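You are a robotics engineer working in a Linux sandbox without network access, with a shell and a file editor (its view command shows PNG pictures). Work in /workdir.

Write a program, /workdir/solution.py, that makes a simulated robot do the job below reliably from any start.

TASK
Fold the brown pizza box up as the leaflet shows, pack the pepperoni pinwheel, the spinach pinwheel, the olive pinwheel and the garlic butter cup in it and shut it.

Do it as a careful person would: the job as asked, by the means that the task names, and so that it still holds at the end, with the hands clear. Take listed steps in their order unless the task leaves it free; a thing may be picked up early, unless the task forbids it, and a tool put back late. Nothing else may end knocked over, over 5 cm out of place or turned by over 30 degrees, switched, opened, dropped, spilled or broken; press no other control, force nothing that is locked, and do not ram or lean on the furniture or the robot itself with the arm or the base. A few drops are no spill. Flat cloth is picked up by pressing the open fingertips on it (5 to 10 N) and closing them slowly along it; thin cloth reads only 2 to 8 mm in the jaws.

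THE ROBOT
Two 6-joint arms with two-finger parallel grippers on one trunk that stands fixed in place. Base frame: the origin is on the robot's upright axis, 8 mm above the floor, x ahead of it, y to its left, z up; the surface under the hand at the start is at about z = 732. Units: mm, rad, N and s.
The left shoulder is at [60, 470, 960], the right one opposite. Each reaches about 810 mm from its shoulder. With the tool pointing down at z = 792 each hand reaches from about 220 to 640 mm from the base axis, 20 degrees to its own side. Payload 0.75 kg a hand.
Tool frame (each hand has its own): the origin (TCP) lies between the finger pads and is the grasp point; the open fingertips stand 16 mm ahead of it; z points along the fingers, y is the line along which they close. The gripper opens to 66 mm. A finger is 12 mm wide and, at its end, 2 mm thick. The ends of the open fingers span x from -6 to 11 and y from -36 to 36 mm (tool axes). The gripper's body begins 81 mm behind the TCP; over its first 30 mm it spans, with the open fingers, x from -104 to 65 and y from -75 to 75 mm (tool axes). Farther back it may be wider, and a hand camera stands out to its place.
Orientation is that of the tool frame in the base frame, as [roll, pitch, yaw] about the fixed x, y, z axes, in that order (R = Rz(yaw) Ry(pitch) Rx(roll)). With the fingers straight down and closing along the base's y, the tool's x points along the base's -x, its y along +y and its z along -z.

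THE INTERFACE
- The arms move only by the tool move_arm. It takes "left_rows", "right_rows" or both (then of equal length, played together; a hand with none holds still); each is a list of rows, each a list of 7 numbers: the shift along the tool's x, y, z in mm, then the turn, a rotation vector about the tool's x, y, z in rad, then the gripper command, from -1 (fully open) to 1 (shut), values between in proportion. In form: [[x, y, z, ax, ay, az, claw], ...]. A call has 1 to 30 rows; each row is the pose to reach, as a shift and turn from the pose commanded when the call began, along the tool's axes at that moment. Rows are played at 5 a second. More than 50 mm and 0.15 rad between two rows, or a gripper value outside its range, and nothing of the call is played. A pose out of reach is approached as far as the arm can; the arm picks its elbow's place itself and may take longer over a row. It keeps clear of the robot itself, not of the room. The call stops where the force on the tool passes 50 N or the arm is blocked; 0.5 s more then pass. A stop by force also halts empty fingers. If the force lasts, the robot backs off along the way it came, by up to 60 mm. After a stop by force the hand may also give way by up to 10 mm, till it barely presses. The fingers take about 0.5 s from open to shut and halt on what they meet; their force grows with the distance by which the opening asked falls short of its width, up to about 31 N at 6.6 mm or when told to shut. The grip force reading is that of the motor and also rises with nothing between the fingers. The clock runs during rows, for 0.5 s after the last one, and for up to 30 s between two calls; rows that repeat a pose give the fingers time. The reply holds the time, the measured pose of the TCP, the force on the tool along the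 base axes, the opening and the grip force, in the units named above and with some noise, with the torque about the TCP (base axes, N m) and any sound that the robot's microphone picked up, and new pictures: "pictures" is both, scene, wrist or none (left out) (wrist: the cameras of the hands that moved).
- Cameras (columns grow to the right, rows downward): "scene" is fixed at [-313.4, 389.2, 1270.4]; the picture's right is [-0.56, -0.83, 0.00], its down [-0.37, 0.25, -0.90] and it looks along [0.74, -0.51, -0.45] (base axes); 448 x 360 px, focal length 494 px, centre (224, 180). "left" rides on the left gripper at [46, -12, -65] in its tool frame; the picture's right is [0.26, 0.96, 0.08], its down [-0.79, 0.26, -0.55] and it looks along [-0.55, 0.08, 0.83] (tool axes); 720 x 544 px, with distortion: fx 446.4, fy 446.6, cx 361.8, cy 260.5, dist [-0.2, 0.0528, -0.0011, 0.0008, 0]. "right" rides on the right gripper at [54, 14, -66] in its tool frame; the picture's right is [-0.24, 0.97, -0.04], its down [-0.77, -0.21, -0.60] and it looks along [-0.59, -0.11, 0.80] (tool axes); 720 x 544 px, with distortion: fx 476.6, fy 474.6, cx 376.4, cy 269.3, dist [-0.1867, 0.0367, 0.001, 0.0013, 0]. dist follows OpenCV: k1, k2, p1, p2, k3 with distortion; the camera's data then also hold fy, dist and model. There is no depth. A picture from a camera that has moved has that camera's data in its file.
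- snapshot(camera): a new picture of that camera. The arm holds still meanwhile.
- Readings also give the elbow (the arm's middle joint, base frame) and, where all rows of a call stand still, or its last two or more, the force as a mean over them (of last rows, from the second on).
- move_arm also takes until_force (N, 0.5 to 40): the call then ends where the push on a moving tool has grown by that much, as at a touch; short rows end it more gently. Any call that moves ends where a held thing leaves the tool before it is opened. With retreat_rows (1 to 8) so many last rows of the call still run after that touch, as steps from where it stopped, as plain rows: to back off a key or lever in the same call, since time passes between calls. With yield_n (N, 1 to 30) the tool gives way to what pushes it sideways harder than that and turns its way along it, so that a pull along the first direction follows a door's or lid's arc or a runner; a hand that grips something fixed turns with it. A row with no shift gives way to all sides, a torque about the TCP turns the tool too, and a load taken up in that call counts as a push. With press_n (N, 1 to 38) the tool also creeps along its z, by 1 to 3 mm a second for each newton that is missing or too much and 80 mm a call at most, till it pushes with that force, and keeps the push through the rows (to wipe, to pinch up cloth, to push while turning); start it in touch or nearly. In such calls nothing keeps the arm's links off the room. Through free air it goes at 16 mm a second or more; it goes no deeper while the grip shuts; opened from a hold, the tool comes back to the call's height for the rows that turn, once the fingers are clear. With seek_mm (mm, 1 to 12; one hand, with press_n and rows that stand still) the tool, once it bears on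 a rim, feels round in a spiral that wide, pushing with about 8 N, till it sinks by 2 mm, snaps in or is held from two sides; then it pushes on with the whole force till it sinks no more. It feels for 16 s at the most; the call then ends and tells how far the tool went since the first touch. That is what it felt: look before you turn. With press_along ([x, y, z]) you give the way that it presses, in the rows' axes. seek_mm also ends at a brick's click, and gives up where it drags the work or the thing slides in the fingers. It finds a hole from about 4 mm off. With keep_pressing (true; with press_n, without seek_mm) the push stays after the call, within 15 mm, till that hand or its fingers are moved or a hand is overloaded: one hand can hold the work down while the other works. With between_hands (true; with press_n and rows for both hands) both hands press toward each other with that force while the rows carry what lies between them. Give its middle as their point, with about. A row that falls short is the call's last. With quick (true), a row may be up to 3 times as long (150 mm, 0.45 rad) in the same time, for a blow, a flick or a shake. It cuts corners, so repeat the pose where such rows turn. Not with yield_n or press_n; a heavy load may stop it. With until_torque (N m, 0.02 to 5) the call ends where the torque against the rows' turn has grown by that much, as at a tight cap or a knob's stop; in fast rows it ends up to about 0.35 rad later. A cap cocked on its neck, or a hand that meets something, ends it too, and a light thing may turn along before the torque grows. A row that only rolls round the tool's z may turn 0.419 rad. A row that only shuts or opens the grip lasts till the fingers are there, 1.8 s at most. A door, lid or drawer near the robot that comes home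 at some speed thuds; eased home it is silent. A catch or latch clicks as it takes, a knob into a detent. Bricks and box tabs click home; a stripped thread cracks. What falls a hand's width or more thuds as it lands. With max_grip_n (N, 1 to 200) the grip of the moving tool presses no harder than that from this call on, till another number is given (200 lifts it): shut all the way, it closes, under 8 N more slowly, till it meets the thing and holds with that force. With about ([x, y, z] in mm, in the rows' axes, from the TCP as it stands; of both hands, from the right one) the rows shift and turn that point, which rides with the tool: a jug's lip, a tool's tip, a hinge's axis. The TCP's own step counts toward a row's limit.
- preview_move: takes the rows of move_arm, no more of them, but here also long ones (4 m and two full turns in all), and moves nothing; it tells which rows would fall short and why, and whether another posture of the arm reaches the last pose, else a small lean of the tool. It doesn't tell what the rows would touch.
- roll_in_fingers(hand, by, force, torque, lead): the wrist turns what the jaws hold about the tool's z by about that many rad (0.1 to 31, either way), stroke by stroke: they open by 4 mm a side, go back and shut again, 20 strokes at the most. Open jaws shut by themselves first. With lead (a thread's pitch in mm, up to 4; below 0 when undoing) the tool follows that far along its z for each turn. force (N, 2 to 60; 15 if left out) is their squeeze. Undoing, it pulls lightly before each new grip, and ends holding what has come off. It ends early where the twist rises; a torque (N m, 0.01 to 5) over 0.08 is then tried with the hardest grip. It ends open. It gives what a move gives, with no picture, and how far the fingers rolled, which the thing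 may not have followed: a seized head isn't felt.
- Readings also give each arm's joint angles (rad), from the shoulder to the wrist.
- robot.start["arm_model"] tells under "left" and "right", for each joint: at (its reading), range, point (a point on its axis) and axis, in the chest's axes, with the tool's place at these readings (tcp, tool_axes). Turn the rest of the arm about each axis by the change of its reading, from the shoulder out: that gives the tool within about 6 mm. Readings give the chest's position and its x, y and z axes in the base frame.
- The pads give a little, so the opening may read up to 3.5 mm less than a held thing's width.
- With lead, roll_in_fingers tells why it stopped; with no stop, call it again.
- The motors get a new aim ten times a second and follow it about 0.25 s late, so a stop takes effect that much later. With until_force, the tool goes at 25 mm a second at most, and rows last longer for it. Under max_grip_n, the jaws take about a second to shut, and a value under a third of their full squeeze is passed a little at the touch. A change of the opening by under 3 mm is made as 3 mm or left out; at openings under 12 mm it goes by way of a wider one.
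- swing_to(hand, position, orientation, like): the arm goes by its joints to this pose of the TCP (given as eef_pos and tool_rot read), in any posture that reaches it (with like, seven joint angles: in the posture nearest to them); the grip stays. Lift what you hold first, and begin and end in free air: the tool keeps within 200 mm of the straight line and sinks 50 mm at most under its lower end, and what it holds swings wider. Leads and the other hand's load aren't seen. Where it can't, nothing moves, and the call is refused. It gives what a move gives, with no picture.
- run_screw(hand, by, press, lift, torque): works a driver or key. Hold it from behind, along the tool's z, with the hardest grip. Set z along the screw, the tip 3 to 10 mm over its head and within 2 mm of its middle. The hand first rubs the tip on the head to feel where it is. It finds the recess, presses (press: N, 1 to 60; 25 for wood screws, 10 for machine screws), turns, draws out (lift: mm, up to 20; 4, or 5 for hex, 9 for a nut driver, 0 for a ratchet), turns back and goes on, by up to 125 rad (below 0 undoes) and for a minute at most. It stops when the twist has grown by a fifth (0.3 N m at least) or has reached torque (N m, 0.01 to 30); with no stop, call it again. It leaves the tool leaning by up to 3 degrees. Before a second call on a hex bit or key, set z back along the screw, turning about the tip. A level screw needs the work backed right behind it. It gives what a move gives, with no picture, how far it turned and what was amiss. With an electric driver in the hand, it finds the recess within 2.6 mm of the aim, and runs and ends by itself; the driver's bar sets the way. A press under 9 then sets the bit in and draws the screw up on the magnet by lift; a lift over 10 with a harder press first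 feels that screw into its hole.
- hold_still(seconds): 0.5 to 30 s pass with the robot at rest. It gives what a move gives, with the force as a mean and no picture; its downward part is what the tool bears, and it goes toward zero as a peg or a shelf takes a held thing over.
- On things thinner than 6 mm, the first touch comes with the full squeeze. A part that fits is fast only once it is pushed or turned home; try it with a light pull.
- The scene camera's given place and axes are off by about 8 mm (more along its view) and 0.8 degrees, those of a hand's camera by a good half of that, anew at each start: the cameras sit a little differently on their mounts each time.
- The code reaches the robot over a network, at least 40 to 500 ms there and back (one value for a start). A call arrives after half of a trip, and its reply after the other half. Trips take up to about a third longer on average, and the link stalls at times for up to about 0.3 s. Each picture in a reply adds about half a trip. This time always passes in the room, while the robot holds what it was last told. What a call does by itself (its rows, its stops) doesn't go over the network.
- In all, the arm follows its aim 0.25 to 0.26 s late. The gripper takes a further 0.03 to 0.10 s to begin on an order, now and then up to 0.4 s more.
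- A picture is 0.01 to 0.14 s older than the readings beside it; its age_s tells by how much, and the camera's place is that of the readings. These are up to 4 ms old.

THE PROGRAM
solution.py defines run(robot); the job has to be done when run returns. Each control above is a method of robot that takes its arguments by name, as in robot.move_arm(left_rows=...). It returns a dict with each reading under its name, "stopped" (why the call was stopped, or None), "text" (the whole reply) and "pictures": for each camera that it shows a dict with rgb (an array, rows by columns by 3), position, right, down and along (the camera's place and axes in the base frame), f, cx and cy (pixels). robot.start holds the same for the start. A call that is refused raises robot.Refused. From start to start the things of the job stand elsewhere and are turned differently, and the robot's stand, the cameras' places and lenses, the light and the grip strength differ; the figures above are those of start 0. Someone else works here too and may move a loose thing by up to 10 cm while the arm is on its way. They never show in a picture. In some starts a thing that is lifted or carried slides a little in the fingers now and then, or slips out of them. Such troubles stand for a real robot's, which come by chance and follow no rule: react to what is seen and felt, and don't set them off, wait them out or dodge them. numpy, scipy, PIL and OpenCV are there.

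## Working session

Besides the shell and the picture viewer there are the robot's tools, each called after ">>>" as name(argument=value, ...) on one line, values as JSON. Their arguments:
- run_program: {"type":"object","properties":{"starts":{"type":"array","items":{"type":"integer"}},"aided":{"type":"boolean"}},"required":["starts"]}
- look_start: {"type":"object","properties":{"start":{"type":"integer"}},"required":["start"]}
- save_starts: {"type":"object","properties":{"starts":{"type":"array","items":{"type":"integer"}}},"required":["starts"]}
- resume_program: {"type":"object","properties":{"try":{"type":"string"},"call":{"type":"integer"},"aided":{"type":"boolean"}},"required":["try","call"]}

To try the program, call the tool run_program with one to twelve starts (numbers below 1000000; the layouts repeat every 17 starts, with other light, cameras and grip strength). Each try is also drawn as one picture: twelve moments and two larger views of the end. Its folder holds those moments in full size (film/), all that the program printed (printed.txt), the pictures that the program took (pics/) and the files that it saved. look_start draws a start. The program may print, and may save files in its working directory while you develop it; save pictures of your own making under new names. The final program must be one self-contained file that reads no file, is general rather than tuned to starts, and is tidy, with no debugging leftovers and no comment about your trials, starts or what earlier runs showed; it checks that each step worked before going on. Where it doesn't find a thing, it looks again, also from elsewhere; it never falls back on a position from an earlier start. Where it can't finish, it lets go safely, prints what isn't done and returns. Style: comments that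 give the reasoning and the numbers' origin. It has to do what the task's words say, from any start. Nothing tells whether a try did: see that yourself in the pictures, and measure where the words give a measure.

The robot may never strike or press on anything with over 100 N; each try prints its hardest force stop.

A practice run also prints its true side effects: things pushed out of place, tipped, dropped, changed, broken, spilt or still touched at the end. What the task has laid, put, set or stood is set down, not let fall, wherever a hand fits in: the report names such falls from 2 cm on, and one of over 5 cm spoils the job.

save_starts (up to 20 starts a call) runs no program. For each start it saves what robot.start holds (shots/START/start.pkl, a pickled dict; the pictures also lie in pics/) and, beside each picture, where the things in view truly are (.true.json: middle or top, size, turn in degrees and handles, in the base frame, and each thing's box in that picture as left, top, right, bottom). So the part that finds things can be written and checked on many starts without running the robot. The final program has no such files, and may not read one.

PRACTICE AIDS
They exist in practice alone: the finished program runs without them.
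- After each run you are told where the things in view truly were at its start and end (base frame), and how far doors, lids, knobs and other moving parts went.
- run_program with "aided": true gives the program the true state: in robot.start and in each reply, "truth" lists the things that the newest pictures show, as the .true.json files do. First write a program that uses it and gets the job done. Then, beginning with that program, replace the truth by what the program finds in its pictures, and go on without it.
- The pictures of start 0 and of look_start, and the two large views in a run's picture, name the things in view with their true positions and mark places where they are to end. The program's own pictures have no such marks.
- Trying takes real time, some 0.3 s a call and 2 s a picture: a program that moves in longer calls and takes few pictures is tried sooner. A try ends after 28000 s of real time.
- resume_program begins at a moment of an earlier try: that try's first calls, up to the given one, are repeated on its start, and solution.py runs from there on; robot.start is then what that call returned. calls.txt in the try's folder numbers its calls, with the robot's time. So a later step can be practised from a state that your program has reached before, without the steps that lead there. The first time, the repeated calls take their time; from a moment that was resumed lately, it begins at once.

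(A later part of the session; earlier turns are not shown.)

>>> resume_program(try="069_start134", call=91, aided=true)

```text
start 134: the program ran to its end; ended at 241 s after 28 calls; force stops 0; side effects: none; picture: runs/073_start134/film.png
truly, at the start (base frame, mm): brown pizza box middle [348.0, -289.0, 734.0], turned 164.0 degrees; pepperoni pinwheel middle [554.0, 44.0, 742.0], turned 82.0 degrees; brown pizza box inside top [347.0, -290.0, 736.0], turned 164.0 degrees; spinach pinwheel middle [430.0, 63.0, 742.0], turned 151.0 degrees; olive pinwheel middle [469.0, -36.0, 742.0], turned 133.0 degrees; garlic butter cup middle [325.0, 100.0, 744.0], turned 145.0 degrees; brown pizza box front wall middle [381.0, -171.0, 734.0], turned to -0.0 degrees (shut 90.0, open 0.0); brown pizza box wall top middle [389.0, -144.0, 734.0], turned to -0.0 degrees (shut 90.0, open 0.0); brown pizza box inner wall middle [397.0, -116.0, 734.0], turned to 0.0 degrees (shut 90.0, open 0.0); brown pizza box right front ear middle [269.0, -139.0, 734.0], turned to -0.0 degrees (shut 90.0, open 0.0); brown pizza box left front ear middle [494.0, -203.0, 734.0], turned to -0.0 degrees (shut 90.0, open 0.0); brown pizza box right side middle [235.0, -256.0, 734.0], turned to 0.0 degrees (shut 90.0, open 0.0); brown pizza box left side middle [460.0, -321.0, 734.0], turned to 0.0 degrees (shut 90.0, open 0.0); brown pizza box back wall middle [314.0, -406.0, 734.0], turned to -0.0 degrees (shut 90.0, open 0.0); brown pizza box right back ear middle [201.0, -373.0, 734.0], turned to 0.0 degrees (shut 90.0, open 0.0); brown pizza box left back ear middle [426.0, -438.0, 734.0], turned to 0.0 degrees (shut 90.0, open 0.0)
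truly, at the end (base frame, mm): brown pizza box middle [348.0, -289.0, 734.0], turned 164.0 degrees; pepperoni pinwheel middle [409.0, 396.0, 742.0], turned 143.0 degrees; brown pizza box inside top [347.0, -290.0, 736.0], turned 164.0 degrees; spinach pinwheel middle [487.0, 398.0, 742.0], turned -171.0 degrees; olive pinwheel middle [469.0, -36.0, 742.0], turned 133.0 degrees; garlic butter cup middle [565.0, 399.0, 744.0], turned -172.0 degrees; brown pizza box back wall middle [314.0, -406.0, 734.0], turned to -0.0 degrees (shut 90.0, open 0.0); brown pizza box left side middle [460.0, -321.0, 734.0], turned to 0.0 degrees (shut 90.0, open 0.0); brown pizza box left back ear middle [426.0, -438.0, 734.0], turned to 0.0 degrees (shut 90.0, open 0.0); brown pizza box right side middle [235.0, -256.0, 734.0], turned to 0.0 degrees (shut 90.0, open 0.0); brown pizza box right back ear middle [201.0, -373.0, 734.0], turned to 0.0 degrees (shut 90.0, open 0.0); brown pizza box front wall middle [381.0, -171.0, 734.0], turned to -0.0 degrees (shut 90.0, open 0.0); brown pizza box left front ear middle [494.0, -203.0, 734.0], turned to -0.0 degrees (shut 90.0, open 0.0); brown pizza box wall top middle [389.0, -144.0, 734.0], turned to -0.0 degrees (shut 90.0, open 0.0); brown pizza box lid middle [281.0, -519.0, 734.0], turned to 0.0 degrees (shut 90.0, open 0.0); brown pizza box right front ear middle [269.0, -139.0, 734.0], turned to -0.0 degrees (shut 90.0, open 0.0)
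truly, parts that move: brown pizza box front wall turns from 90 (shut) to 0 (open) degrees: -0 at the start, -0 to -0 on the way, -0 at the end; brown pizza box wall top turns from 90 (shut) to 0 (open) degrees: -0 at the start, -0 to -0 on the way, -0 at the end; brown pizza box inner wall turns from 90 (shut) to 0 (open) degrees: 0 at the start, 0 to 0 on the way, 0 at the end; brown pizza box right front ear turns from 90 (shut) to 0 (open) degrees: -0 at the start, -0 to -0 on the way, -0 at the end; brown pizza box left front ear turns from 90 (shut) to 0 (open) degrees: -0 at the start, -0 to -0 on the way, -0 at the end; brown pizza box right side turns from 90 (shut) to 0 (open) degrees: 0 at the start, 0 to 0 on the way, 0 at the end; brown pizza box left side turns from 90 (shut) to 0 (open) degrees: 0 at the start, 0 to 0 on the way, 0 at the end; brown pizza box back wall turns from 90 (shut) to 0 (open) degrees: -0 at the start, -0 to -0 on the way, -0 at the end
```

```bash
cd /workdir && ./lg 073_134 'STEP' '' 150 | head -40
```

```text
STEP far1 call 33
[36 200s] P find_piece:1481 r[19 -42 178] d[-0 -0.5 0.3] F[-5 -2 -1] g66.0/0.0 | 348 -289 734 yaw -16
[37 202s] P find_piece:1482 l[137 384 64] d[-1.5 -1.4 0.7] F[-8 7 2] g66.0/0.1
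[38] FOOD 1v [630 6]pep[-2.5 0.1]
[39 206s] P carry:1552 l[192 362 6] d[-0.1 -1.4 0.7] F[-9 7 3] g66.0/0.1
[40 210s] P carry:1553 l[193 361 7] d[1.5 -2.1 1.8] F[-4 1 1] g45.6/3.9
[41 211s] P carry:1563 l[135 385 3] d[-1.4 -0.7 -1.9] F[7 -6 -5] g45.7/2.5
[42 213s] P carry:1568 l[136 386 67] d[-0.7 -0.4 -1.5] F[4 -3 -4] g65.6/0.2
[43 214s] P find_piece:1481 r[18 -43 178] d[-0 -0.8 0.2] F[-6 -3 -1] g66.0/0.0
[44 216s] P find_piece:1482 l[92 404 64] d[-0.8 -0.2 0.2] F[4 -4 -4] g65.6/0.1
[45] FOOD 1v [582 43]pep[-3.8 1.3]
[46 219s] P find_piece:1481 r[18 -43 178] d[-0.3 -1.4 0.3] F[-5 -3 -2] g66.0/0.1
[47 220s] P find_piece:1482 l[96 402 46] d[0.6 0.9 0.4] F[-6 5 2] g65.6/0.0
[48] FOOD 1v [583 43]pep[-3.2 1.4]
[49 224s] P carry:1552 l[139 382 6] d[-0.4 -1.3 1.9] F[-8 4 3] g65.6/0.1
[50 227s] P carry:1553 l[140 381 5] d[0.9 -2.1 1.7] F[-1 1 2] g45.6/3.9
[51 229s] P carry:1563 l[138 382 35] d[-1.1 -0.6 -0.4] F[10 -8 -4] g45.6/3.9
[52 232s] P carry:1563 l[-126 675 35] d[0.2 -1.6 0.1] F[3 -2 -4] g45.6/4.1
[53 234s] P carry:1563 l[-125 676 4] d[1.8 -0.7 1.3] F[-2 1 4] g45.7/2.7
[54 236s] P carry:1568 l[-126 677 69] d[0.5 0.4 0.1] F[0 -0 -4] g65.8/0.1
[55 237s] P find_piece:1481 r[19 -42 179] d[0.1 -0.5 0.7] F[-6 -2 -1] g66.0/0.2
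[56 239s] P find_piece:1482 l[-165 649 64] d[0.7 -0.1 0.2] F[5 -1 -3] g65.8/0.0
[57] FOOD 1v [410 394]pep[-2.1 -2.9] [578 398]gar[9.4 -0.1] [487 395]spi[-3 -2.6]
[59 241s] DONE far1
[59 241s] END
```

```bash
cd /workdir
./mk all
```

```text
(no output)
```

>>> run_program(starts=[123,149,143,150,151,137,141,147], aided=true)

```text
start 123: the program ran to its end; ended at 1930 s after 722 calls; force stops 0; side effects: none; picture: runs/074_start123/film.png
truly, at the start (base frame, mm): brown pizza box middle [421.0, -136.0, 745.0], turned -170.0 degrees; pepperoni pinwheel middle [293.0, 83.0, 753.0], turned 144.0 degrees; brown pizza box inside top [421.0, -138.0, 747.0], turned -170.0 degrees; spinach pinwheel middle [373.0, 191.0, 753.0], turned 77.0 degrees; olive pinwheel middle [643.0, 177.0, 753.0], turned -59.0 degrees; garlic butter cup middle [454.0, 173.0, 754.0], turned -47.0 degrees; brown pizza box right front ear middle [285.0, -35.0, 745.0], turned to -0.0 degrees (shut 90.0, open 0.0); brown pizza box right side middle [306.0, -156.0, 745.0], turned to 0.0 degrees (shut 90.0, open 0.0); brown pizza box front wall middle [401.0, -16.0, 745.0], turned to -0.0 degrees (shut 90.0, open 0.0); brown pizza box wall top middle [396.0, 13.0, 745.0], turned to -0.0 degrees (shut 90.0, open 0.0); brown pizza box inner wall middle [391.0, 41.0, 745.0], turned to 0.0 degrees (shut 90.0, open 0.0); brown pizza box right back ear middle [326.0, -276.0, 745.0], turned to 0.0 degrees (shut 90.0, open 0.0); brown pizza box back wall middle [442.0, -257.0, 745.0], turned to -0.0 degrees (shut 90.0, open 0.0); brown pizza box left front ear middle [516.0, 4.0, 745.0], turned to -0.0 degrees (shut 90.0, open 0.0); brown pizza box left side middle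 [537.0, -116.0, 745.0], turned to 0.0 degrees (shut 90.0, open 0.0); brown pizza box left back ear middle [557.0, -237.0, 745.0], turned to 0.0 degrees (shut 90.0, open 0.0)
truly, at the end (base frame, mm): brown pizza box middle [388.0, 73.0, 745.0], turned -179.0 degrees; brown pizza box wall top middle [387.0, 166.0, 796.0], turned to 92.4 degrees (shut 90.0, open 0.0); brown pizza box front wall middle [387.0, 170.0, 771.0], turned to 89.5 degrees (shut 90.0, open 0.0); brown pizza box lid flap middle [387.0, 158.0, 778.0], turned to 88.1 degrees (shut 90.0, open 0.0); brown pizza box inner wall middle [387.0, 163.0, 771.0], turned to 86.8 degrees (shut 90.0, open 0.0); brown pizza box lid middle [388.0, 66.0, 798.0], turned to 91.5 degrees (shut 90.0, open 0.0); brown pizza box right lid wing middle [300.0, 69.0, 777.0], turned to 87.9 degrees (shut 90.0, open 0.0); brown pizza box right side middle [296.0, 72.0, 771.0], turned to 89.5 degrees (shut 90.0, open 0.0); brown pizza box left lid wing middle [472.0, 70.0, 778.0], turned to 96.3 degrees (shut 90.0, open 0.0); brown pizza box left side middle [479.0, 74.0, 771.0], turned to 89.6 degrees (shut 90.0, open 0.0); brown pizza box back wall middle [389.0, -25.0, 771.0], turned to 87.6 degrees (shut 90.0, open 0.0); pizza box leaflet middle [705.0, -113.0, 876.0], turned -81.0 degrees
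truly, parts that move: brown pizza box right front ear turns from 90 (shut) to 0 (open) degrees: -0 at the start, -26.5 to 138.3 on the way, 89.6 at the end; brown pizza box right side turns from 90 (shut) to 0 (open) degrees: 0 at the start, 0 to 145.7 on the way, 89.5 at the end; brown pizza box front wall turns from 90 (shut) to 0 (open) degrees: -0 at the start, -0 to 91.4 on the way, 89.5 at the end; brown pizza box wall top turns from 90 (shut) to 0 (open) degrees: -0 at the start, -0.1 to 97.5 on the way, 92.4 at the end; brown pizza box inner wall turns from 90 (shut) to 0 (open) degrees: 0 at the start, 0 to 111.3 on the way, 86.8 at the end; brown pizza box right back ear turns from 90 (shut) to 0 (open) degrees: 0 at the start, -26.4 to 160.9 on the way, 90.9 at the end; brown pizza box back wall turns from 90 (shut) to 0 (open) degrees: -0 at the start, -0 to 90.6 on the way, 87.6 at the end; brown pizza box left front ear turns from 90 (shut) to 0 (open) degrees: -0 at the start, -17.7 to 138.7 on the way, 89.6 at the end

start 149: the program ran to its end; ended at 2079 s after 811 calls; force stops 0; side effects: none; picture: runs/074_start149/film.png
truly, at the start (base frame, mm): brown pizza box middle [363.0, -160.0, 741.0], turned 168.0 degrees; pepperoni pinwheel middle [622.0, 97.0, 750.0], turned -43.0 degrees; brown pizza box inside top [363.0, -162.0, 743.0], turned 168.0 degrees; spinach pinwheel middle [399.0, 116.0, 750.0], turned -44.0 degrees; olive pinwheel middle [508.0, 143.0, 750.0], turned 52.0 degrees; garlic butter cup middle [587.0, 10.0, 750.0], turned 171.0 degrees; brown pizza box inner wall middle [399.0, 16.0, 741.0], turned to 0.0 degrees (shut 90.0, open 0.0); brown pizza box wall top middle [394.0, -12.0, 741.0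], turned to -0.0 degrees (shut 90.0, open 0.0); brown pizza box right front ear middle [273.0, -16.0, 741.0], turned to -0.0 degrees (shut 90.0, open 0.0); brown pizza box front wall middle [388.0, -40.0, 741.0], turned to -0.0 degrees (shut 90.0, open 0.0); brown pizza box right side middle [248.0, -136.0, 741.0], turned to 0.0 degrees (shut 90.0, open 0.0); brown pizza box back wall middle [339.0, -280.0, 741.0], turned to -0.0 degrees (shut 90.0, open 0.0); brown pizza box right back ear middle [224.0, -256.0, 741.0], turned to 0.0 degrees (shut 90.0, open 0.0); brown pizza box left front ear middle [503.0, -63.0, 741.0], turned to -0.0 degrees (shut 90.0, open 0.0); brown pizza box left side middle [478.0, -183.0, 741.0], turned to 0.0 degrees (shut 90.0, open 0.0); brown pizza box left back ear middle [453.0, -303.0, 741.0], turned to 0.0 degrees (shut 90.0, open 0.0)
truly, at the end (base frame, mm): brown pizza box middle [378.0, 68.0, 741.0], turned 180.0 degrees; brown pizza box wall top middle [379.0, 161.0, 792.0], turned to 93.0 degrees (shut 90.0, open 0.0); brown pizza box front wall middle [379.0, 164.0, 767.0], turned to 89.5 degrees (shut 90.0, open 0.0); brown pizza box lid flap middle [379.0, 153.0, 774.0], turned to 88.0 degrees (shut 90.0, open 0.0); brown pizza box inner wall middle [379.0, 157.0, 767.0], turned to 86.1 degrees (shut 90.0, open 0.0); brown pizza box lid middle [378.0, 61.0, 794.0], turned to 91.5 degrees (shut 90.0, open 0.0); brown pizza box right lid wing middle [290.0, 65.0, 774.0], turned to 88.5 degrees (shut 90.0, open 0.0); brown pizza box right side middle [286.0, 68.0, 767.0], turned to 89.6 degrees (shut 90.0, open 0.0); brown pizza box left lid wing middle [465.0, 64.0, 774.0], turned to 90.7 degrees (shut 90.0, open 0.0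); brown pizza box left side middle [470.0, 67.0, 767.0], turned to 89.6 degrees (shut 90.0, open 0.0); brown pizza box back wall middle [377.0, -30.0, 767.0], turned to 87.6 degrees (shut 90.0, open 0.0); pizza box leaflet middle [706.0, -319.0, 872.0], turned -101.0 degrees
truly, parts that move: brown pizza box inner wall turns from 90 (shut) to 0 (open) degrees: 0 at the start, 0 to 109.6 on the way, 86.1 at the end; brown pizza box wall top turns from 90 (shut) to 0 (open) degrees: -0 at the start, -0.1 to 97.4 on the way, 93 at the end; brown pizza box right front ear turns from 90 (shut) to 0 (open) degrees: -0 at the start, -24.1 to 138.6 on the way, 89.6 at the end; brown pizza box front wall turns from 90 (shut) to 0 (open) degrees: -0 at the start, -0 to 91.1 on the way, 89.5 at the end; brown pizza box right side turns from 90 (shut) to 0 (open) degrees: 0 at the start, 0 to 144.8 on the way, 89.6 at the end; brown pizza box back wall turns from 90 (shut) to 0 (open) degrees: -0 at the start, -0.2 to 90.6 on the way, 87.6 at the end; brown pizza box right back ear turns from 90 (shut) to 0 (open) degrees: 0 at the start, -24.1 to 160.3 on the way, 91 at the end; brown pizza box left front ear turns from 90 (shut) to 0 (open) degrees: -0 at the start, -24.3 to 138.4 on the way, 89.6 at the end

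start 143: the program ran to its end; ended at 1971 s after 746 calls; force stops 0; side effects: none; picture: runs/074_start143/film.png
truly, at the start (base frame, mm): brown pizza box middle [450.0, -235.0, 743.0], turned 176.0 degrees; pepperoni pinwheel middle [432.0, 153.0, 752.0], turned 10.0 degrees; brown pizza box inside top [450.0, -237.0, 745.0], turned 176.0 degrees; spinach pinwheel middle [550.0, 144.0, 752.0], turned 178.0 degrees; olive pinwheel middle [624.0, 138.0, 752.0], turned 91.0 degrees; garlic butter cup middle [331.0, 94.0, 752.0], turned -84.0 degrees; brown pizza box right side middle [333.0, -227.0, 743.0], turned to 0.0 degrees (shut 90.0, open 0.0); brown pizza box right front ear middle [342.0, -105.0, 743.0], turned to -0.0 degrees (shut 90.0, open 0.0); brown pizza box right back ear middle [325.0, -348.0, 743.0], turned to 0.0 degrees (shut 90.0, open 0.0); brown pizza box front wall middle [459.0, -113.0, 743.0], turned to -0.0 degrees (shut 90.0, open 0.0); brown pizza box back wall middle [441.0, -357.0, 743.0], turned to -0.0 degrees (shut 90.0, open 0.0); brown pizza box wall top middle [461.0, -85.0, 743.0], turned to -0.0 degrees (shut 90.0, open 0.0); brown pizza box inner wall middle [463.0, -56.0, 743.0], turned to 0.0 degrees (shut 90.0, open 0.0); brown pizza box left side middle [567.0, -244.0, 743.0], turned to 0.0 degrees (shut 90.0, open 0.0); brown pizza box left front ear middle [576.0, -122.0, 743.0], turned to -0.0 degrees (shut 90.0, open 0.0); brown pizza box left back ear middle [558.0, -365.0, 743.0], turned to 0.0 degrees (shut 90.0, open 0.0)
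truly, at the end (base frame, mm): brown pizza box middle [386.0, 66.0, 743.0], turned 179.0 degrees; brown pizza box wall top middle [388.0, 159.0, 794.0], turned to 91.4 degrees (shut 90.0, open 0.0); brown pizza box front wall middle [388.0, 162.0, 769.0], turned to 89.4 degrees (shut 90.0, open 0.0); brown pizza box inner wall middle [388.0, 155.0, 769.0], turned to 87.8 degrees (shut 90.0, open 0.0); brown pizza box lid flap middle [388.0, 151.0, 767.0], turned to 85.9 degrees (shut 90.0, open 0.0); brown pizza box lid middle [386.0, 59.0, 791.0], turned to 93.9 degrees (shut 90.0, open 0.0); brown pizza box right side middle [294.0, 67.0, 769.0], turned to 89.6 degrees (shut 90.0, open 0.0); brown pizza box right lid wing middle [299.0, 63.0, 771.0], turned to 88.9 degrees (shut 90.0, open 0.0); brown pizza box left side middle [478.0, 64.0, 769.0], turned to 89.6 degrees (shut 90.0, open 0.0); brown pizza box left lid wing middle [473.0, 60.0, 771.0], turned to 89.5 degrees (shut 90.0, open 0.0); brown pizza box back wall middle [384.0, -32.0, 769.0], turned to 88.1 degrees (shut 90.0, open 0.0); pizza box leaflet middle [762.0, -312.0, 875.0], turned -92.0 degrees
truly, parts that move: brown pizza box right side turns from 90 (shut) to 0 (open) degrees: 0 at the start, 0 to 144.1 on the way, 89.6 at the end; brown pizza box right front ear turns from 90 (shut) to 0 (open) degrees: -0 at the start, -22.1 to 137.7 on the way, 89.6 at the end; brown pizza box right back ear turns from 90 (shut) to 0 (open) degrees: 0 at the start, -22.1 to 160 on the way, 90.1 at the end; brown pizza box front wall turns from 90 (shut) to 0 (open) degrees: -0 at the start, -0 to 91.2 on the way, 89.4 at the end; brown pizza box back wall turns from 90 (shut) to 0 (open) degrees: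 -0 at the start, -0.1 to 90.6 on the way, 88.1 at the end; brown pizza box wall top turns from 90 (shut) to 0 (open) degrees: -0 at the start, -0.1 to 97.3 on the way, 91.4 at the end; brown pizza box inner wall turns from 90 (shut) to 0 (open) degrees: 0 at the start, -0.1 to 108.9 on the way, 87.8 at the end; brown pizza box left side turns from 90 (shut) to 0 (open) degrees: 0 at the start, 0 to 142.6 on the way, 89.6 at the end

start 150: the program ran to its end; ended at 2041 s after 785 calls; force stops 0; side effects: none; picture: runs/074_start150/film.png
truly, at the start (base frame, mm): brown pizza box middle [431.0, -347.0, 746.0], turned -179.0 degrees; pepperoni pinwheel middle [553.0, -27.0, 754.0], turned 121.0 degrees; brown pizza box inside top [431.0, -349.0, 747.0], turned -179.0 degrees; spinach pinwheel middle [377.0, -7.0, 754.0], turned 100.0 degrees; olive pinwheel middle [568.0, -145.0, 754.0], turned -20.0 degrees; garlic butter cup middle [299.0, -93.0, 756.0], turned 71.0 degrees; brown pizza box right side middle [314.0, -349.0, 746.0], turned to 0.0 degrees (shut 90.0, open 0.0); brown pizza box right front ear middle [311.0, -227.0, 746.0], turned to -0.0 degrees (shut 90.0, open 0.0); brown pizza box front wall middle [428.0, -225.0, 746.0], turned to -0.0 degrees (shut 90.0, open 0.0); brown pizza box wall top middle [427.0, -196.0, 746.0], turned to -0.0 degrees (shut 90.0, open 0.0); brown pizza box inner wall middle [427.0, -167.0, 746.0], turned to 0.0 degrees (shut 90.0, open 0.0); brown pizza box right back ear middle [316.0, -471.0, 746.0], turned to 0.0 degrees (shut 90.0, open 0.0); brown pizza box back wall middle [433.0, -469.0, 746.0], turned to -0.0 degrees (shut 90.0, open 0.0); brown pizza box left side middle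 [548.0, -344.0, 746.0], turned to 0.0 degrees (shut 90.0, open 0.0); brown pizza box left front ear middle [545.0, -222.0, 746.0], turned to -0.0 degrees (shut 90.0, open 0.0); brown pizza box left back ear middle [550.0, -466.0, 746.0], turned to 0.0 degrees (shut 90.0, open 0.0)
truly, at the end (base frame, mm): brown pizza box wall top middle [388.0, 164.0, 797.0], turned to 92.0 degrees (shut 90.0, open 0.0); brown pizza box front wall middle [389.0, 168.0, 772.0], turned to 89.4 degrees (shut 90.0, open 0.0); brown pizza box inner wall middle [388.0, 161.0, 772.0], turned to 87.2 degrees (shut 90.0, open 0.0); brown pizza box lid flap middle [388.0, 157.0, 769.0], turned to 88.0 degrees (shut 90.0, open 0.0); brown pizza box lid middle [386.0, 66.0, 794.0], turned to 92.2 degrees (shut 90.0, open 0.0); brown pizza box right side middle [295.0, 73.0, 772.0], turned to 89.6 degrees (shut 90.0, open 0.0); brown pizza box right lid wing middle [299.0, 71.0, 773.0], turned to 89.8 degrees (shut 90.0, open 0.0); brown pizza box left lid wing middle [474.0, 67.0, 773.0], turned to 89.0 degrees (shut 90.0, open 0.0); brown pizza box left side middle [478.0, 69.0, 772.0], turned to 89.6 degrees (shut 90.0, open 0.0); brown pizza box back wall middle [384.0, -26.0, 772.0], turned to 89.9 degrees (shut 90.0, open 0.0); pizza box leaflet middle [677.0, -409.0, 877.0], turned -87.0 degrees
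truly, parts that move: brown pizza box right side turns from 90 (shut) to 0 (open) degrees: 0 at the start, 0 to 142.4 on the way, 89.6 at the end; brown pizza box right front ear turns from 90 (shut) to 0 (open) degrees: -0 at the start, -17.5 to 136.2 on the way, 89.6 at the end; brown pizza box front wall turns from 90 (shut) to 0 (open) degrees: -0 at the start, -0 to 92 on the way, 89.4 at the end; brown pizza box wall top turns from 90 (shut) to 0 (open) degrees: -0 at the start, -0.2 to 97.2 on the way, 92 at the end; brown pizza box inner wall turns from 90 (shut) to 0 (open) degrees: 0 at the start, -0.1 to 109.9 on the way, 87.2 at the end; brown pizza box right back ear turns from 90 (shut) to 0 (open) degrees: 0 at the start, -17.5 to 159.6 on the way, 93.1 at the end; brown pizza box back wall turns from 90 (shut) to 0 (open) degrees: -0 at the start, -0 to 90.6 on the way, 89.9 at the end; brown pizza box left side turns from 90 (shut) to 0 (open) degrees: 0 at the start, 0 to 140.3 on the way, 89.6 at the end

start 151: the program ran to its end; ended at 1883 s after 750 calls; force stops 0; side effects: none; picture: runs/074_start151/film.png
truly, at the start (base frame, mm): brown pizza box middle [348.0, -289.0, 734.0], turned 164.0 degrees; pepperoni pinwheel middle [554.0, 44.0, 742.0], turned 82.0 degrees; brown pizza box inside top [347.0, -290.0, 736.0], turned 164.0 degrees; spinach pinwheel middle [430.0, 63.0, 742.0], turned 151.0 degrees; olive pinwheel middle [469.0, -36.0, 742.0], turned 133.0 degrees; garlic butter cup middle [325.0, 100.0, 744.0], turned 145.0 degrees; brown pizza box front wall middle [381.0, -171.0, 734.0], turned to -0.0 degrees (shut 90.0, open 0.0); brown pizza box wall top middle [389.0, -144.0, 734.0], turned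 to -0.0 degrees (shut 90.0, open 0.0); brown pizza box inner wall middle [397.0, -116.0, 734.0], turned to 0.0 degrees (shut 90.0, open 0.0); brown pizza box right front ear middle [269.0, -139.0, 734.0], turned to -0.0 degrees (shut 90.0, open 0.0); brown pizza box right side middle [235.0, -256.0, 734.0], turned to 0.0 degrees (shut 90.0, open 0.0); brown pizza box left front ear middle [494.0, -203.0, 734.0], turned to -0.0 degrees (shut 90.0, open 0.0); brown pizza box left side middle [460.0, -321.0, 734.0], turned to 0.0 degrees (shut 90.0, open 0.0); brown pizza box back wall middle [314.0, -406.0, 734.0], turned to -0.0 degrees (shut 90.0, open 0.0); brown pizza box right back ear middle [201.0, -373.0, 734.0], turned to 0.0 degrees (shut 90.0, open 0.0); brown pizza box left back ear middle [426.0, -438.0, 734.0], turned to 0.0 degrees (shut 90.0, open 0.0)
truly, at the end (base frame, mm): brown pizza box middle [382.0, 73.0, 734.0], turned -180.0 degrees; brown pizza box wall top middle [382.0, 166.0, 785.0], turned to 93.0 degrees (shut 90.0, open 0.0); brown pizza box front wall middle [382.0, 169.0, 760.0], turned to 89.5 degrees (shut 90.0, open 0.0); brown pizza box lid flap middle [382.0, 158.0, 766.0], turned to 87.8 degrees (shut 90.0, open 0.0); brown pizza box inner wall middle [382.0, 162.0, 760.0], turned to 86.2 degrees (shut 90.0, open 0.0); brown pizza box lid middle [382.0, 66.0, 786.0], turned to 91.8 degrees (shut 90.0, open 0.0); brown pizza box right lid wing middle [296.0, 69.0, 766.0], turned to 90.9 degrees (shut 90.0, open 0.0); brown pizza box right side middle [291.0, 72.0, 760.0], turned to 89.7 degrees (shut 90.0, open 0.0); brown pizza box left lid wing middle [468.0, 69.0, 766.0], turned to 93.3 degrees (shut 90.0, open 0.0); brown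 pizza box left side middle [474.0, 73.0, 760.0], turned to 89.6 degrees (shut 90.0, open 0.0); brown pizza box back wall middle [382.0, -25.0, 760.0], turned to 87.6 degrees (shut 90.0, open 0.0); pizza box leaflet middle [734.0, -409.0, 866.0], turned -107.0 degrees
truly, parts that move: brown pizza box front wall turns from 90 (shut) to 0 (open) degrees: -0 at the start, -0 to 91.9 on the way, 89.5 at the end; brown pizza box wall top turns from 90 (shut) to 0 (open) degrees: -0 at the start, -0.1 to 97.4 on the way, 93 at the end; brown pizza box inner wall turns from 90 (shut) to 0 (open) degrees: 0 at the start, 0 to 110.7 on the way, 86.2 at the end; brown pizza box right front ear turns from 90 (shut) to 0 (open) degrees: -0 at the start, -21.5 to 137.6 on the way, 89.6 at the end; brown pizza box right side turns from 90 (shut) to 0 (open) degrees: 0 at the start, 0 to 143.8 on the way, 89.7 at the end; brown pizza box left front ear turns from 90 (shut) to 0 (open) degrees: -0 at the start, -16.5 to 136.8 on the way, 89.6 at the end; brown pizza box left side turns from 90 (shut) to 0 (open) degrees: 0 at the start, 0 to 142.1 on the way, 89.6 at the end; brown pizza box back wall turns from 90 (shut) to 0 (open) degrees: -0 at the start, -0 to 90.7 on the way, 87.6 at the end

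start 137: the program ran to its end; ended at 1375 s after 495 calls; force stops 2, the hardest at 50 N; side effects: side order is still touched; side order inner is still touched; picture: runs/074_start137/film.png
truly, at the start (base frame, mm): brown pizza box middle [345.0, -270.0, 751.0], turned 179.0 degrees; pepperoni pinwheel middle [613.0, -96.0, 760.0], turned 67.0 degrees; brown pizza box inside top [345.0, -272.0, 753.0], turned 179.0 degrees; spinach pinwheel middle [459.0, 129.0, 760.0], turned -42.0 degrees; olive pinwheel middle [411.0, -7.0, 760.0], turned -5.0 degrees; garlic butter cup middle [283.0, -8.0, 760.0], turned 86.0 degrees; brown pizza box left side middle [462.0, -273.0, 751.0], turned to 0.0 degrees (shut 90.0, open 0.0); brown pizza box inner wall middle [348.0, -91.0, 751.0], turned to 0.0 degrees (shut 90.0, open 0.0); brown pizza box back wall middle [342.0, -392.0, 751.0], turned to -0.0 degrees (shut 90.0, open 0.0); brown pizza box left back ear middle [459.0, -394.0, 751.0], turned to 0.0 degrees (shut 90.0, open 0.0); brown pizza box front wall middle [347.0, -148.0, 751.0], turned to -0.0 degrees (shut 90.0, open 0.0); brown pizza box wall top middle [348.0, -119.0, 751.0], turned to -0.0 degrees (shut 90.0, open 0.0); brown pizza box left front ear middle [464.0, -150.0, 751.0], turned to -0.0 degrees (shut 90.0, open 0.0); brown pizza box right side middle [228.0, -268.0, 751.0], turned to 0.0 degrees (shut 90.0, open 0.0); brown pizza box right front ear middle [230.0, -145.0, 751.0], turned to -0.0 degrees (shut 90.0, open 0.0); brown pizza box right back ear middle [225.0, -390.0, 751.0], turned to 0.0 degrees (shut 90.0, open 0.0)
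truly, at the end (base frame, mm): brown pizza box middle [403.0, -36.0, 751.0], turned 175.0 degrees; brown pizza box inside top [403.0, -38.0, 753.0], turned 175.0 degrees; spinach pinwheel middle [492.0, 394.0, 760.0], turned -11.0 degrees; olive pinwheel middle [411.0, 396.0, 760.0], turned 37.0 degrees; brown pizza box inner wall middle [420.0, 141.0, 768.0], turned to -1.2 degrees (shut 90.0, open 0.0); brown pizza box wall top middle [417.0, 113.0, 762.0], turned to 0.8 degrees (shut 90.0, open 0.0); brown pizza box left front ear middle [477.0, 56.0, 780.0], turned to 79.5 degrees (shut 90.0, open 0.0); brown pizza box front wall middle [414.0, 85.0, 757.0], turned to 11.4 degrees (shut 90.0, open 0.0); brown pizza box right back ear middle [329.0, -123.0, 779.0], turned to 89.6 degrees (shut 90.0, open 0.0); brown pizza box left back ear middle [459.0, -135.0, 780.0], turned to 91.2 degrees (shut 90.0, open 0.0); brown pizza box back wall middle [391.0, -158.0, 752.0], turned to 0.1 degrees (shut 90.0, open 0.0); brown pizza box right side middle [310.0, -27.0, 777.0], turned to 85.3 degrees (shut 90.0, open 0.0); brown pizza box left side middle [496.0, -45.0, 777.0], turned to 84.2 degrees (shut 90.0, open 0.0); brown pizza box right front ear middle [346.0, 75.0, 779.0], turned to 64.9 degrees (shut 90.0, open 0.0); brown pizza box lid middle [380.0, -274.0, 752.0], turned to -0.1 degrees (shut 90.0, open 0.0); brown pizza box right lid wing middle [273.0, -268.0, 752.0], turned to 0.5 degrees (shut 90.0, open 0.0)
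truly, parts that move: brown pizza box left side turns from 90 (shut) to 0 (open) degrees: 0 at the start, 0 to 141 on the way, 84.2 at the end; brown pizza box inner wall turns from 90 (shut) to 0 (open) degrees: 0 at the start, -1.2 to 13.1 on the way, -1.2 at the end; brown pizza box back wall turns from 90 (shut) to 0 (open) degrees: -0 at the start, -0.1 to 1.3 on the way, 0.1 at the end; brown pizza box left back ear turns from 90 (shut) to 0 (open) degrees: 0 at the start, -13.3 to 157.3 on the way, 91.2 at the end; brown pizza box front wall turns from 90 (shut) to 0 (open) degrees: -0 at the start, -0 to 88.6 on the way, 11.4 at the end; brown pizza box wall top turns from 90 (shut) to 0 (open) degrees: -0 at the start, -0.1 to 14 on the way, 0.8 at the end; brown pizza box left front ear turns from 90 (shut) to 0 (open) degrees: -0 at the start, -13.3 to 137.2 on the way, 79.5 at the end; brown pizza box right side turns from 90 (shut) to 0 (open) degrees: 0 at the start, 0 to 142.7 on the way, 85.3 at the end

start 141: the program ran to its end; ended at 1796 s after 707 calls; force stops 0; side effects: none; picture: runs/074_start141/film.png
truly, at the start (base frame, mm): brown pizza box middle [326.0, -90.0, 751.0], turned -173.0 degrees; pepperoni pinwheel middle [278.0, 136.0, 760.0], turned 138.0 degrees; brown pizza box inside top [326.0, -92.0, 753.0], turned -173.0 degrees; spinach pinwheel middle [554.0, 134.0, 760.0], turned -94.0 degrees; olive pinwheel middle [535.0, -58.0, 760.0], turned 17.0 degrees; garlic butter cup middle [529.0, 31.0, 760.0], turned -4.0 degrees; brown pizza box back wall middle [340.0, -212.0, 751.0], turned to -0.0 degrees (shut 90.0, open 0.0); brown pizza box left back ear middle [456.0, -198.0, 751.0], turned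 to 0.0 degrees (shut 90.0, open 0.0); brown pizza box left side middle [442.0, -77.0, 751.0], turned to 0.0 degrees (shut 90.0, open 0.0); brown pizza box lid middle [353.0, -328.0, 751.0], turned to 0.0 degrees (shut 90.0, open 0.0); brown pizza box right back ear middle [224.0, -225.0, 751.0], turned to 0.0 degrees (shut 90.0, open 0.0); brown pizza box left lid wing middle [460.0, -319.0, 751.0], turned to 0.0 degrees (shut 90.0, open 0.0); brown pizza box inner wall middle [306.0, 88.0, 751.0], turned to 0.0 degrees (shut 90.0, open 0.0); brown pizza box wall top middle [309.0, 60.0, 751.0], turned to -0.0 degrees (shut 90.0, open 0.0); brown pizza box front wall middle [312.0, 31.0, 751.0], turned to -0.0 degrees (shut 90.0, open 0.0); brown pizza box right side middle [210.0, -104.0, 751.0], turned to -0.0 degrees (shut 90.0, open 0.0)
truly, at the end (base frame, mm): brown pizza box middle [392.0, 72.0, 751.0], turned 179.0 degrees; brown pizza box wall top middle [393.0, 165.0, 802.0], turned to 92.9 degrees (shut 90.0, open 0.0); brown pizza box front wall middle [393.0, 169.0, 777.0], turned to 89.5 degrees (shut 90.0, open 0.0); brown pizza box lid flap middle [393.0, 157.0, 785.0], turned to 88.2 degrees (shut 90.0, open 0.0); brown pizza box inner wall middle [393.0, 161.0, 777.0], turned to 86.3 degrees (shut 90.0, open 0.0); brown pizza box lid middle [392.0, 65.0, 804.0], turned to 91.3 degrees (shut 90.0, open 0.0); brown pizza box right lid wing middle [304.0, 70.0, 784.0], turned to 88.3 degrees (shut 90.0, open 0.0); brown pizza box right side middle [300.0, 73.0, 777.0], turned to 89.6 degrees (shut 90.0, open 0.0); brown pizza box left side middle [484.0, 71.0, 777.0], turned to 89.6 degrees (shut 90.0, open 0.0); brown pizza box back wall middle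 [391.0, -26.0, 777.0], turned to 87.6 degrees (shut 90.0, open 0.0)
truly, parts that move: brown pizza box back wall turns from 90 (shut) to 0 (open) degrees: -0 at the start, -0 to 90.7 on the way, 87.6 at the end; brown pizza box left back ear turns from 90 (shut) to 0 (open) degrees: 0 at the start, -10.4 to 161 on the way, 91 at the end; brown pizza box left side turns from 90 (shut) to 0 (open) degrees: 0 at the start, 0 to 139.6 on the way, 89.6 at the end; brown pizza box lid turns from 90 (shut) to 0 (open) degrees: 0 at the start, 0 to 91.4 on the way, 91.3 at the end; brown pizza box right back ear turns from 90 (shut) to 0 (open) degrees: 0 at the start, -25.2 to 160.3 on the way, 91 at the end; brown pizza box left lid wing turns from 90 (shut) to 0 (open) degrees: 0 at the start, 0 to 148.5 on the way, 88 at the end; brown pizza box inner wall turns from 90 (shut) to 0 (open) degrees: 0 at the start, 0 to 110.9 on the way, 86.3 at the end; brown pizza box wall top turns from 90 (shut) to 0 (open) degrees: -0 at the start, -0.1 to 97.4 on the way, 92.9 at the end

start 147: the program ran to its end; ended at 2205 s after 797 calls; force stops 0; side effects: none; picture: runs/074_start147/film.png
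truly, at the start (base frame, mm): brown pizza box middle [292.0, -163.0, 732.0], turned -179.0 degrees; pepperoni pinwheel middle [449.0, 191.0, 740.0], turned 29.0 degrees; brown pizza box inside top [292.0, -164.0, 733.0], turned -179.0 degrees; spinach pinwheel middle [525.0, 41.0, 740.0], turned -83.0 degrees; olive pinwheel middle [384.0, 157.0, 740.0], turned -150.0 degrees; garlic butter cup middle [242.0, 131.0, 741.0], turned -52.0 degrees; brown pizza box inner wall middle [290.0, 17.0, 732.0], turned to 0.0 degrees (shut 90.0, open 0.0); brown pizza box left side middle [409.0, -161.0, 732.0], turned to 0.0 degrees (shut 90.0, open 0.0); brown pizza box front wall middle [290.0, -40.0, 732.0], turned to -0.0 degrees (shut 90.0, open 0.0); brown pizza box left front ear middle [407.0, -39.0, 732.0], turned to -0.0 degrees (shut 90.0, open 0.0); brown pizza box wall top middle [290.0, -11.0, 732.0], turned to -0.0 degrees (shut 90.0, open 0.0); brown pizza box back wall middle [293.0, -285.0, 732.0], turned to -0.0 degrees (shut 90.0, open 0.0); brown pizza box left back ear middle [410.0, -283.0, 732.0], turned to 0.0 degrees (shut 90.0, open 0.0); pizza box leaflet middle [611.0, -264.0, 863.0], turned -87.0 degrees; brown pizza box lid middle [294.0, -402.0, 732.0], turned to 0.0 degrees (shut 90.0, open 0.0); brown pizza box left lid wing middle [401.0, -404.0, 732.0], turned to 0.0 degrees (shut 90.0, open 0.0)
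truly, at the end (base frame, mm): brown pizza box wall top middle [389.0, 163.0, 783.0], turned to 92.2 degrees (shut 90.0, open 0.0); brown pizza box front wall middle [389.0, 167.0, 758.0], turned to 89.5 degrees (shut 90.0, open 0.0); brown pizza box inner wall middle [389.0, 160.0, 758.0], turned to 87.0 degrees (shut 90.0, open 0.0); brown pizza box lid flap middle [389.0, 156.0, 755.0], turned to 88.0 degrees (shut 90.0, open 0.0); pizza box leaflet middle [634.0, -264.0, 863.0], turned -91.0 degrees; brown pizza box lid middle [388.0, 65.0, 780.0], turned to 92.2 degrees (shut 90.0, open 0.0); brown pizza box right side middle [296.0, 71.0, 758.0], turned to 89.6 degrees (shut 90.0, open 0.0); brown pizza box right lid wing middle [300.0, 68.0, 760.0], turned to 88.0 degrees (shut 90.0, open 0.0); brown pizza box left lid wing middle [475.0, 67.0, 760.0], turned to 89.7 degrees (shut 90.0, open 0.0); brown pizza box left side middle [480.0, 69.0, 758.0], turned to 89.6 degrees (shut 90.0, open 0.0); brown pizza box back wall middle [387.0, -27.0, 758.0], turned to 89.8 degrees (shut 90.0, open 0.0)
truly, parts that move: brown pizza box inner wall turns from 90 (shut) to 0 (open) degrees: 0 at the start, 0 to 108.7 on the way, 87 at the end; brown pizza box left side turns from 90 (shut) to 0 (open) degrees: 0 at the start, 0 to 145.6 on the way, 89.6 at the end; brown pizza box front wall turns from 90 (shut) to 0 (open) degrees: -0 at the start, -0 to 90.6 on the way, 89.5 at the end; brown pizza box left front ear turns from 90 (shut) to 0 (open) degrees: -0 at the start, -26.1 to 136.7 on the way, 89.6 at the end; brown pizza box wall top turns from 90 (shut) to 0 (open) degrees: -0 at the start, -0.1 to 97.3 on the way, 92.2 at the end; brown pizza box back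 wall turns from 90 (shut) to 0 (open) degrees: -0 at the start, -0 to 90.6 on the way, 89.8 at the end; brown pizza box left back ear turns from 90 (shut) to 0 (open) degrees: 0 at the start, -26.1 to 156.8 on the way, 92 at the end; brown pizza box lid turns from 90 (shut) to 0 (open) degrees: 0 at the start, -0.2 to 92.2 on the way, 92.2 at the end
```

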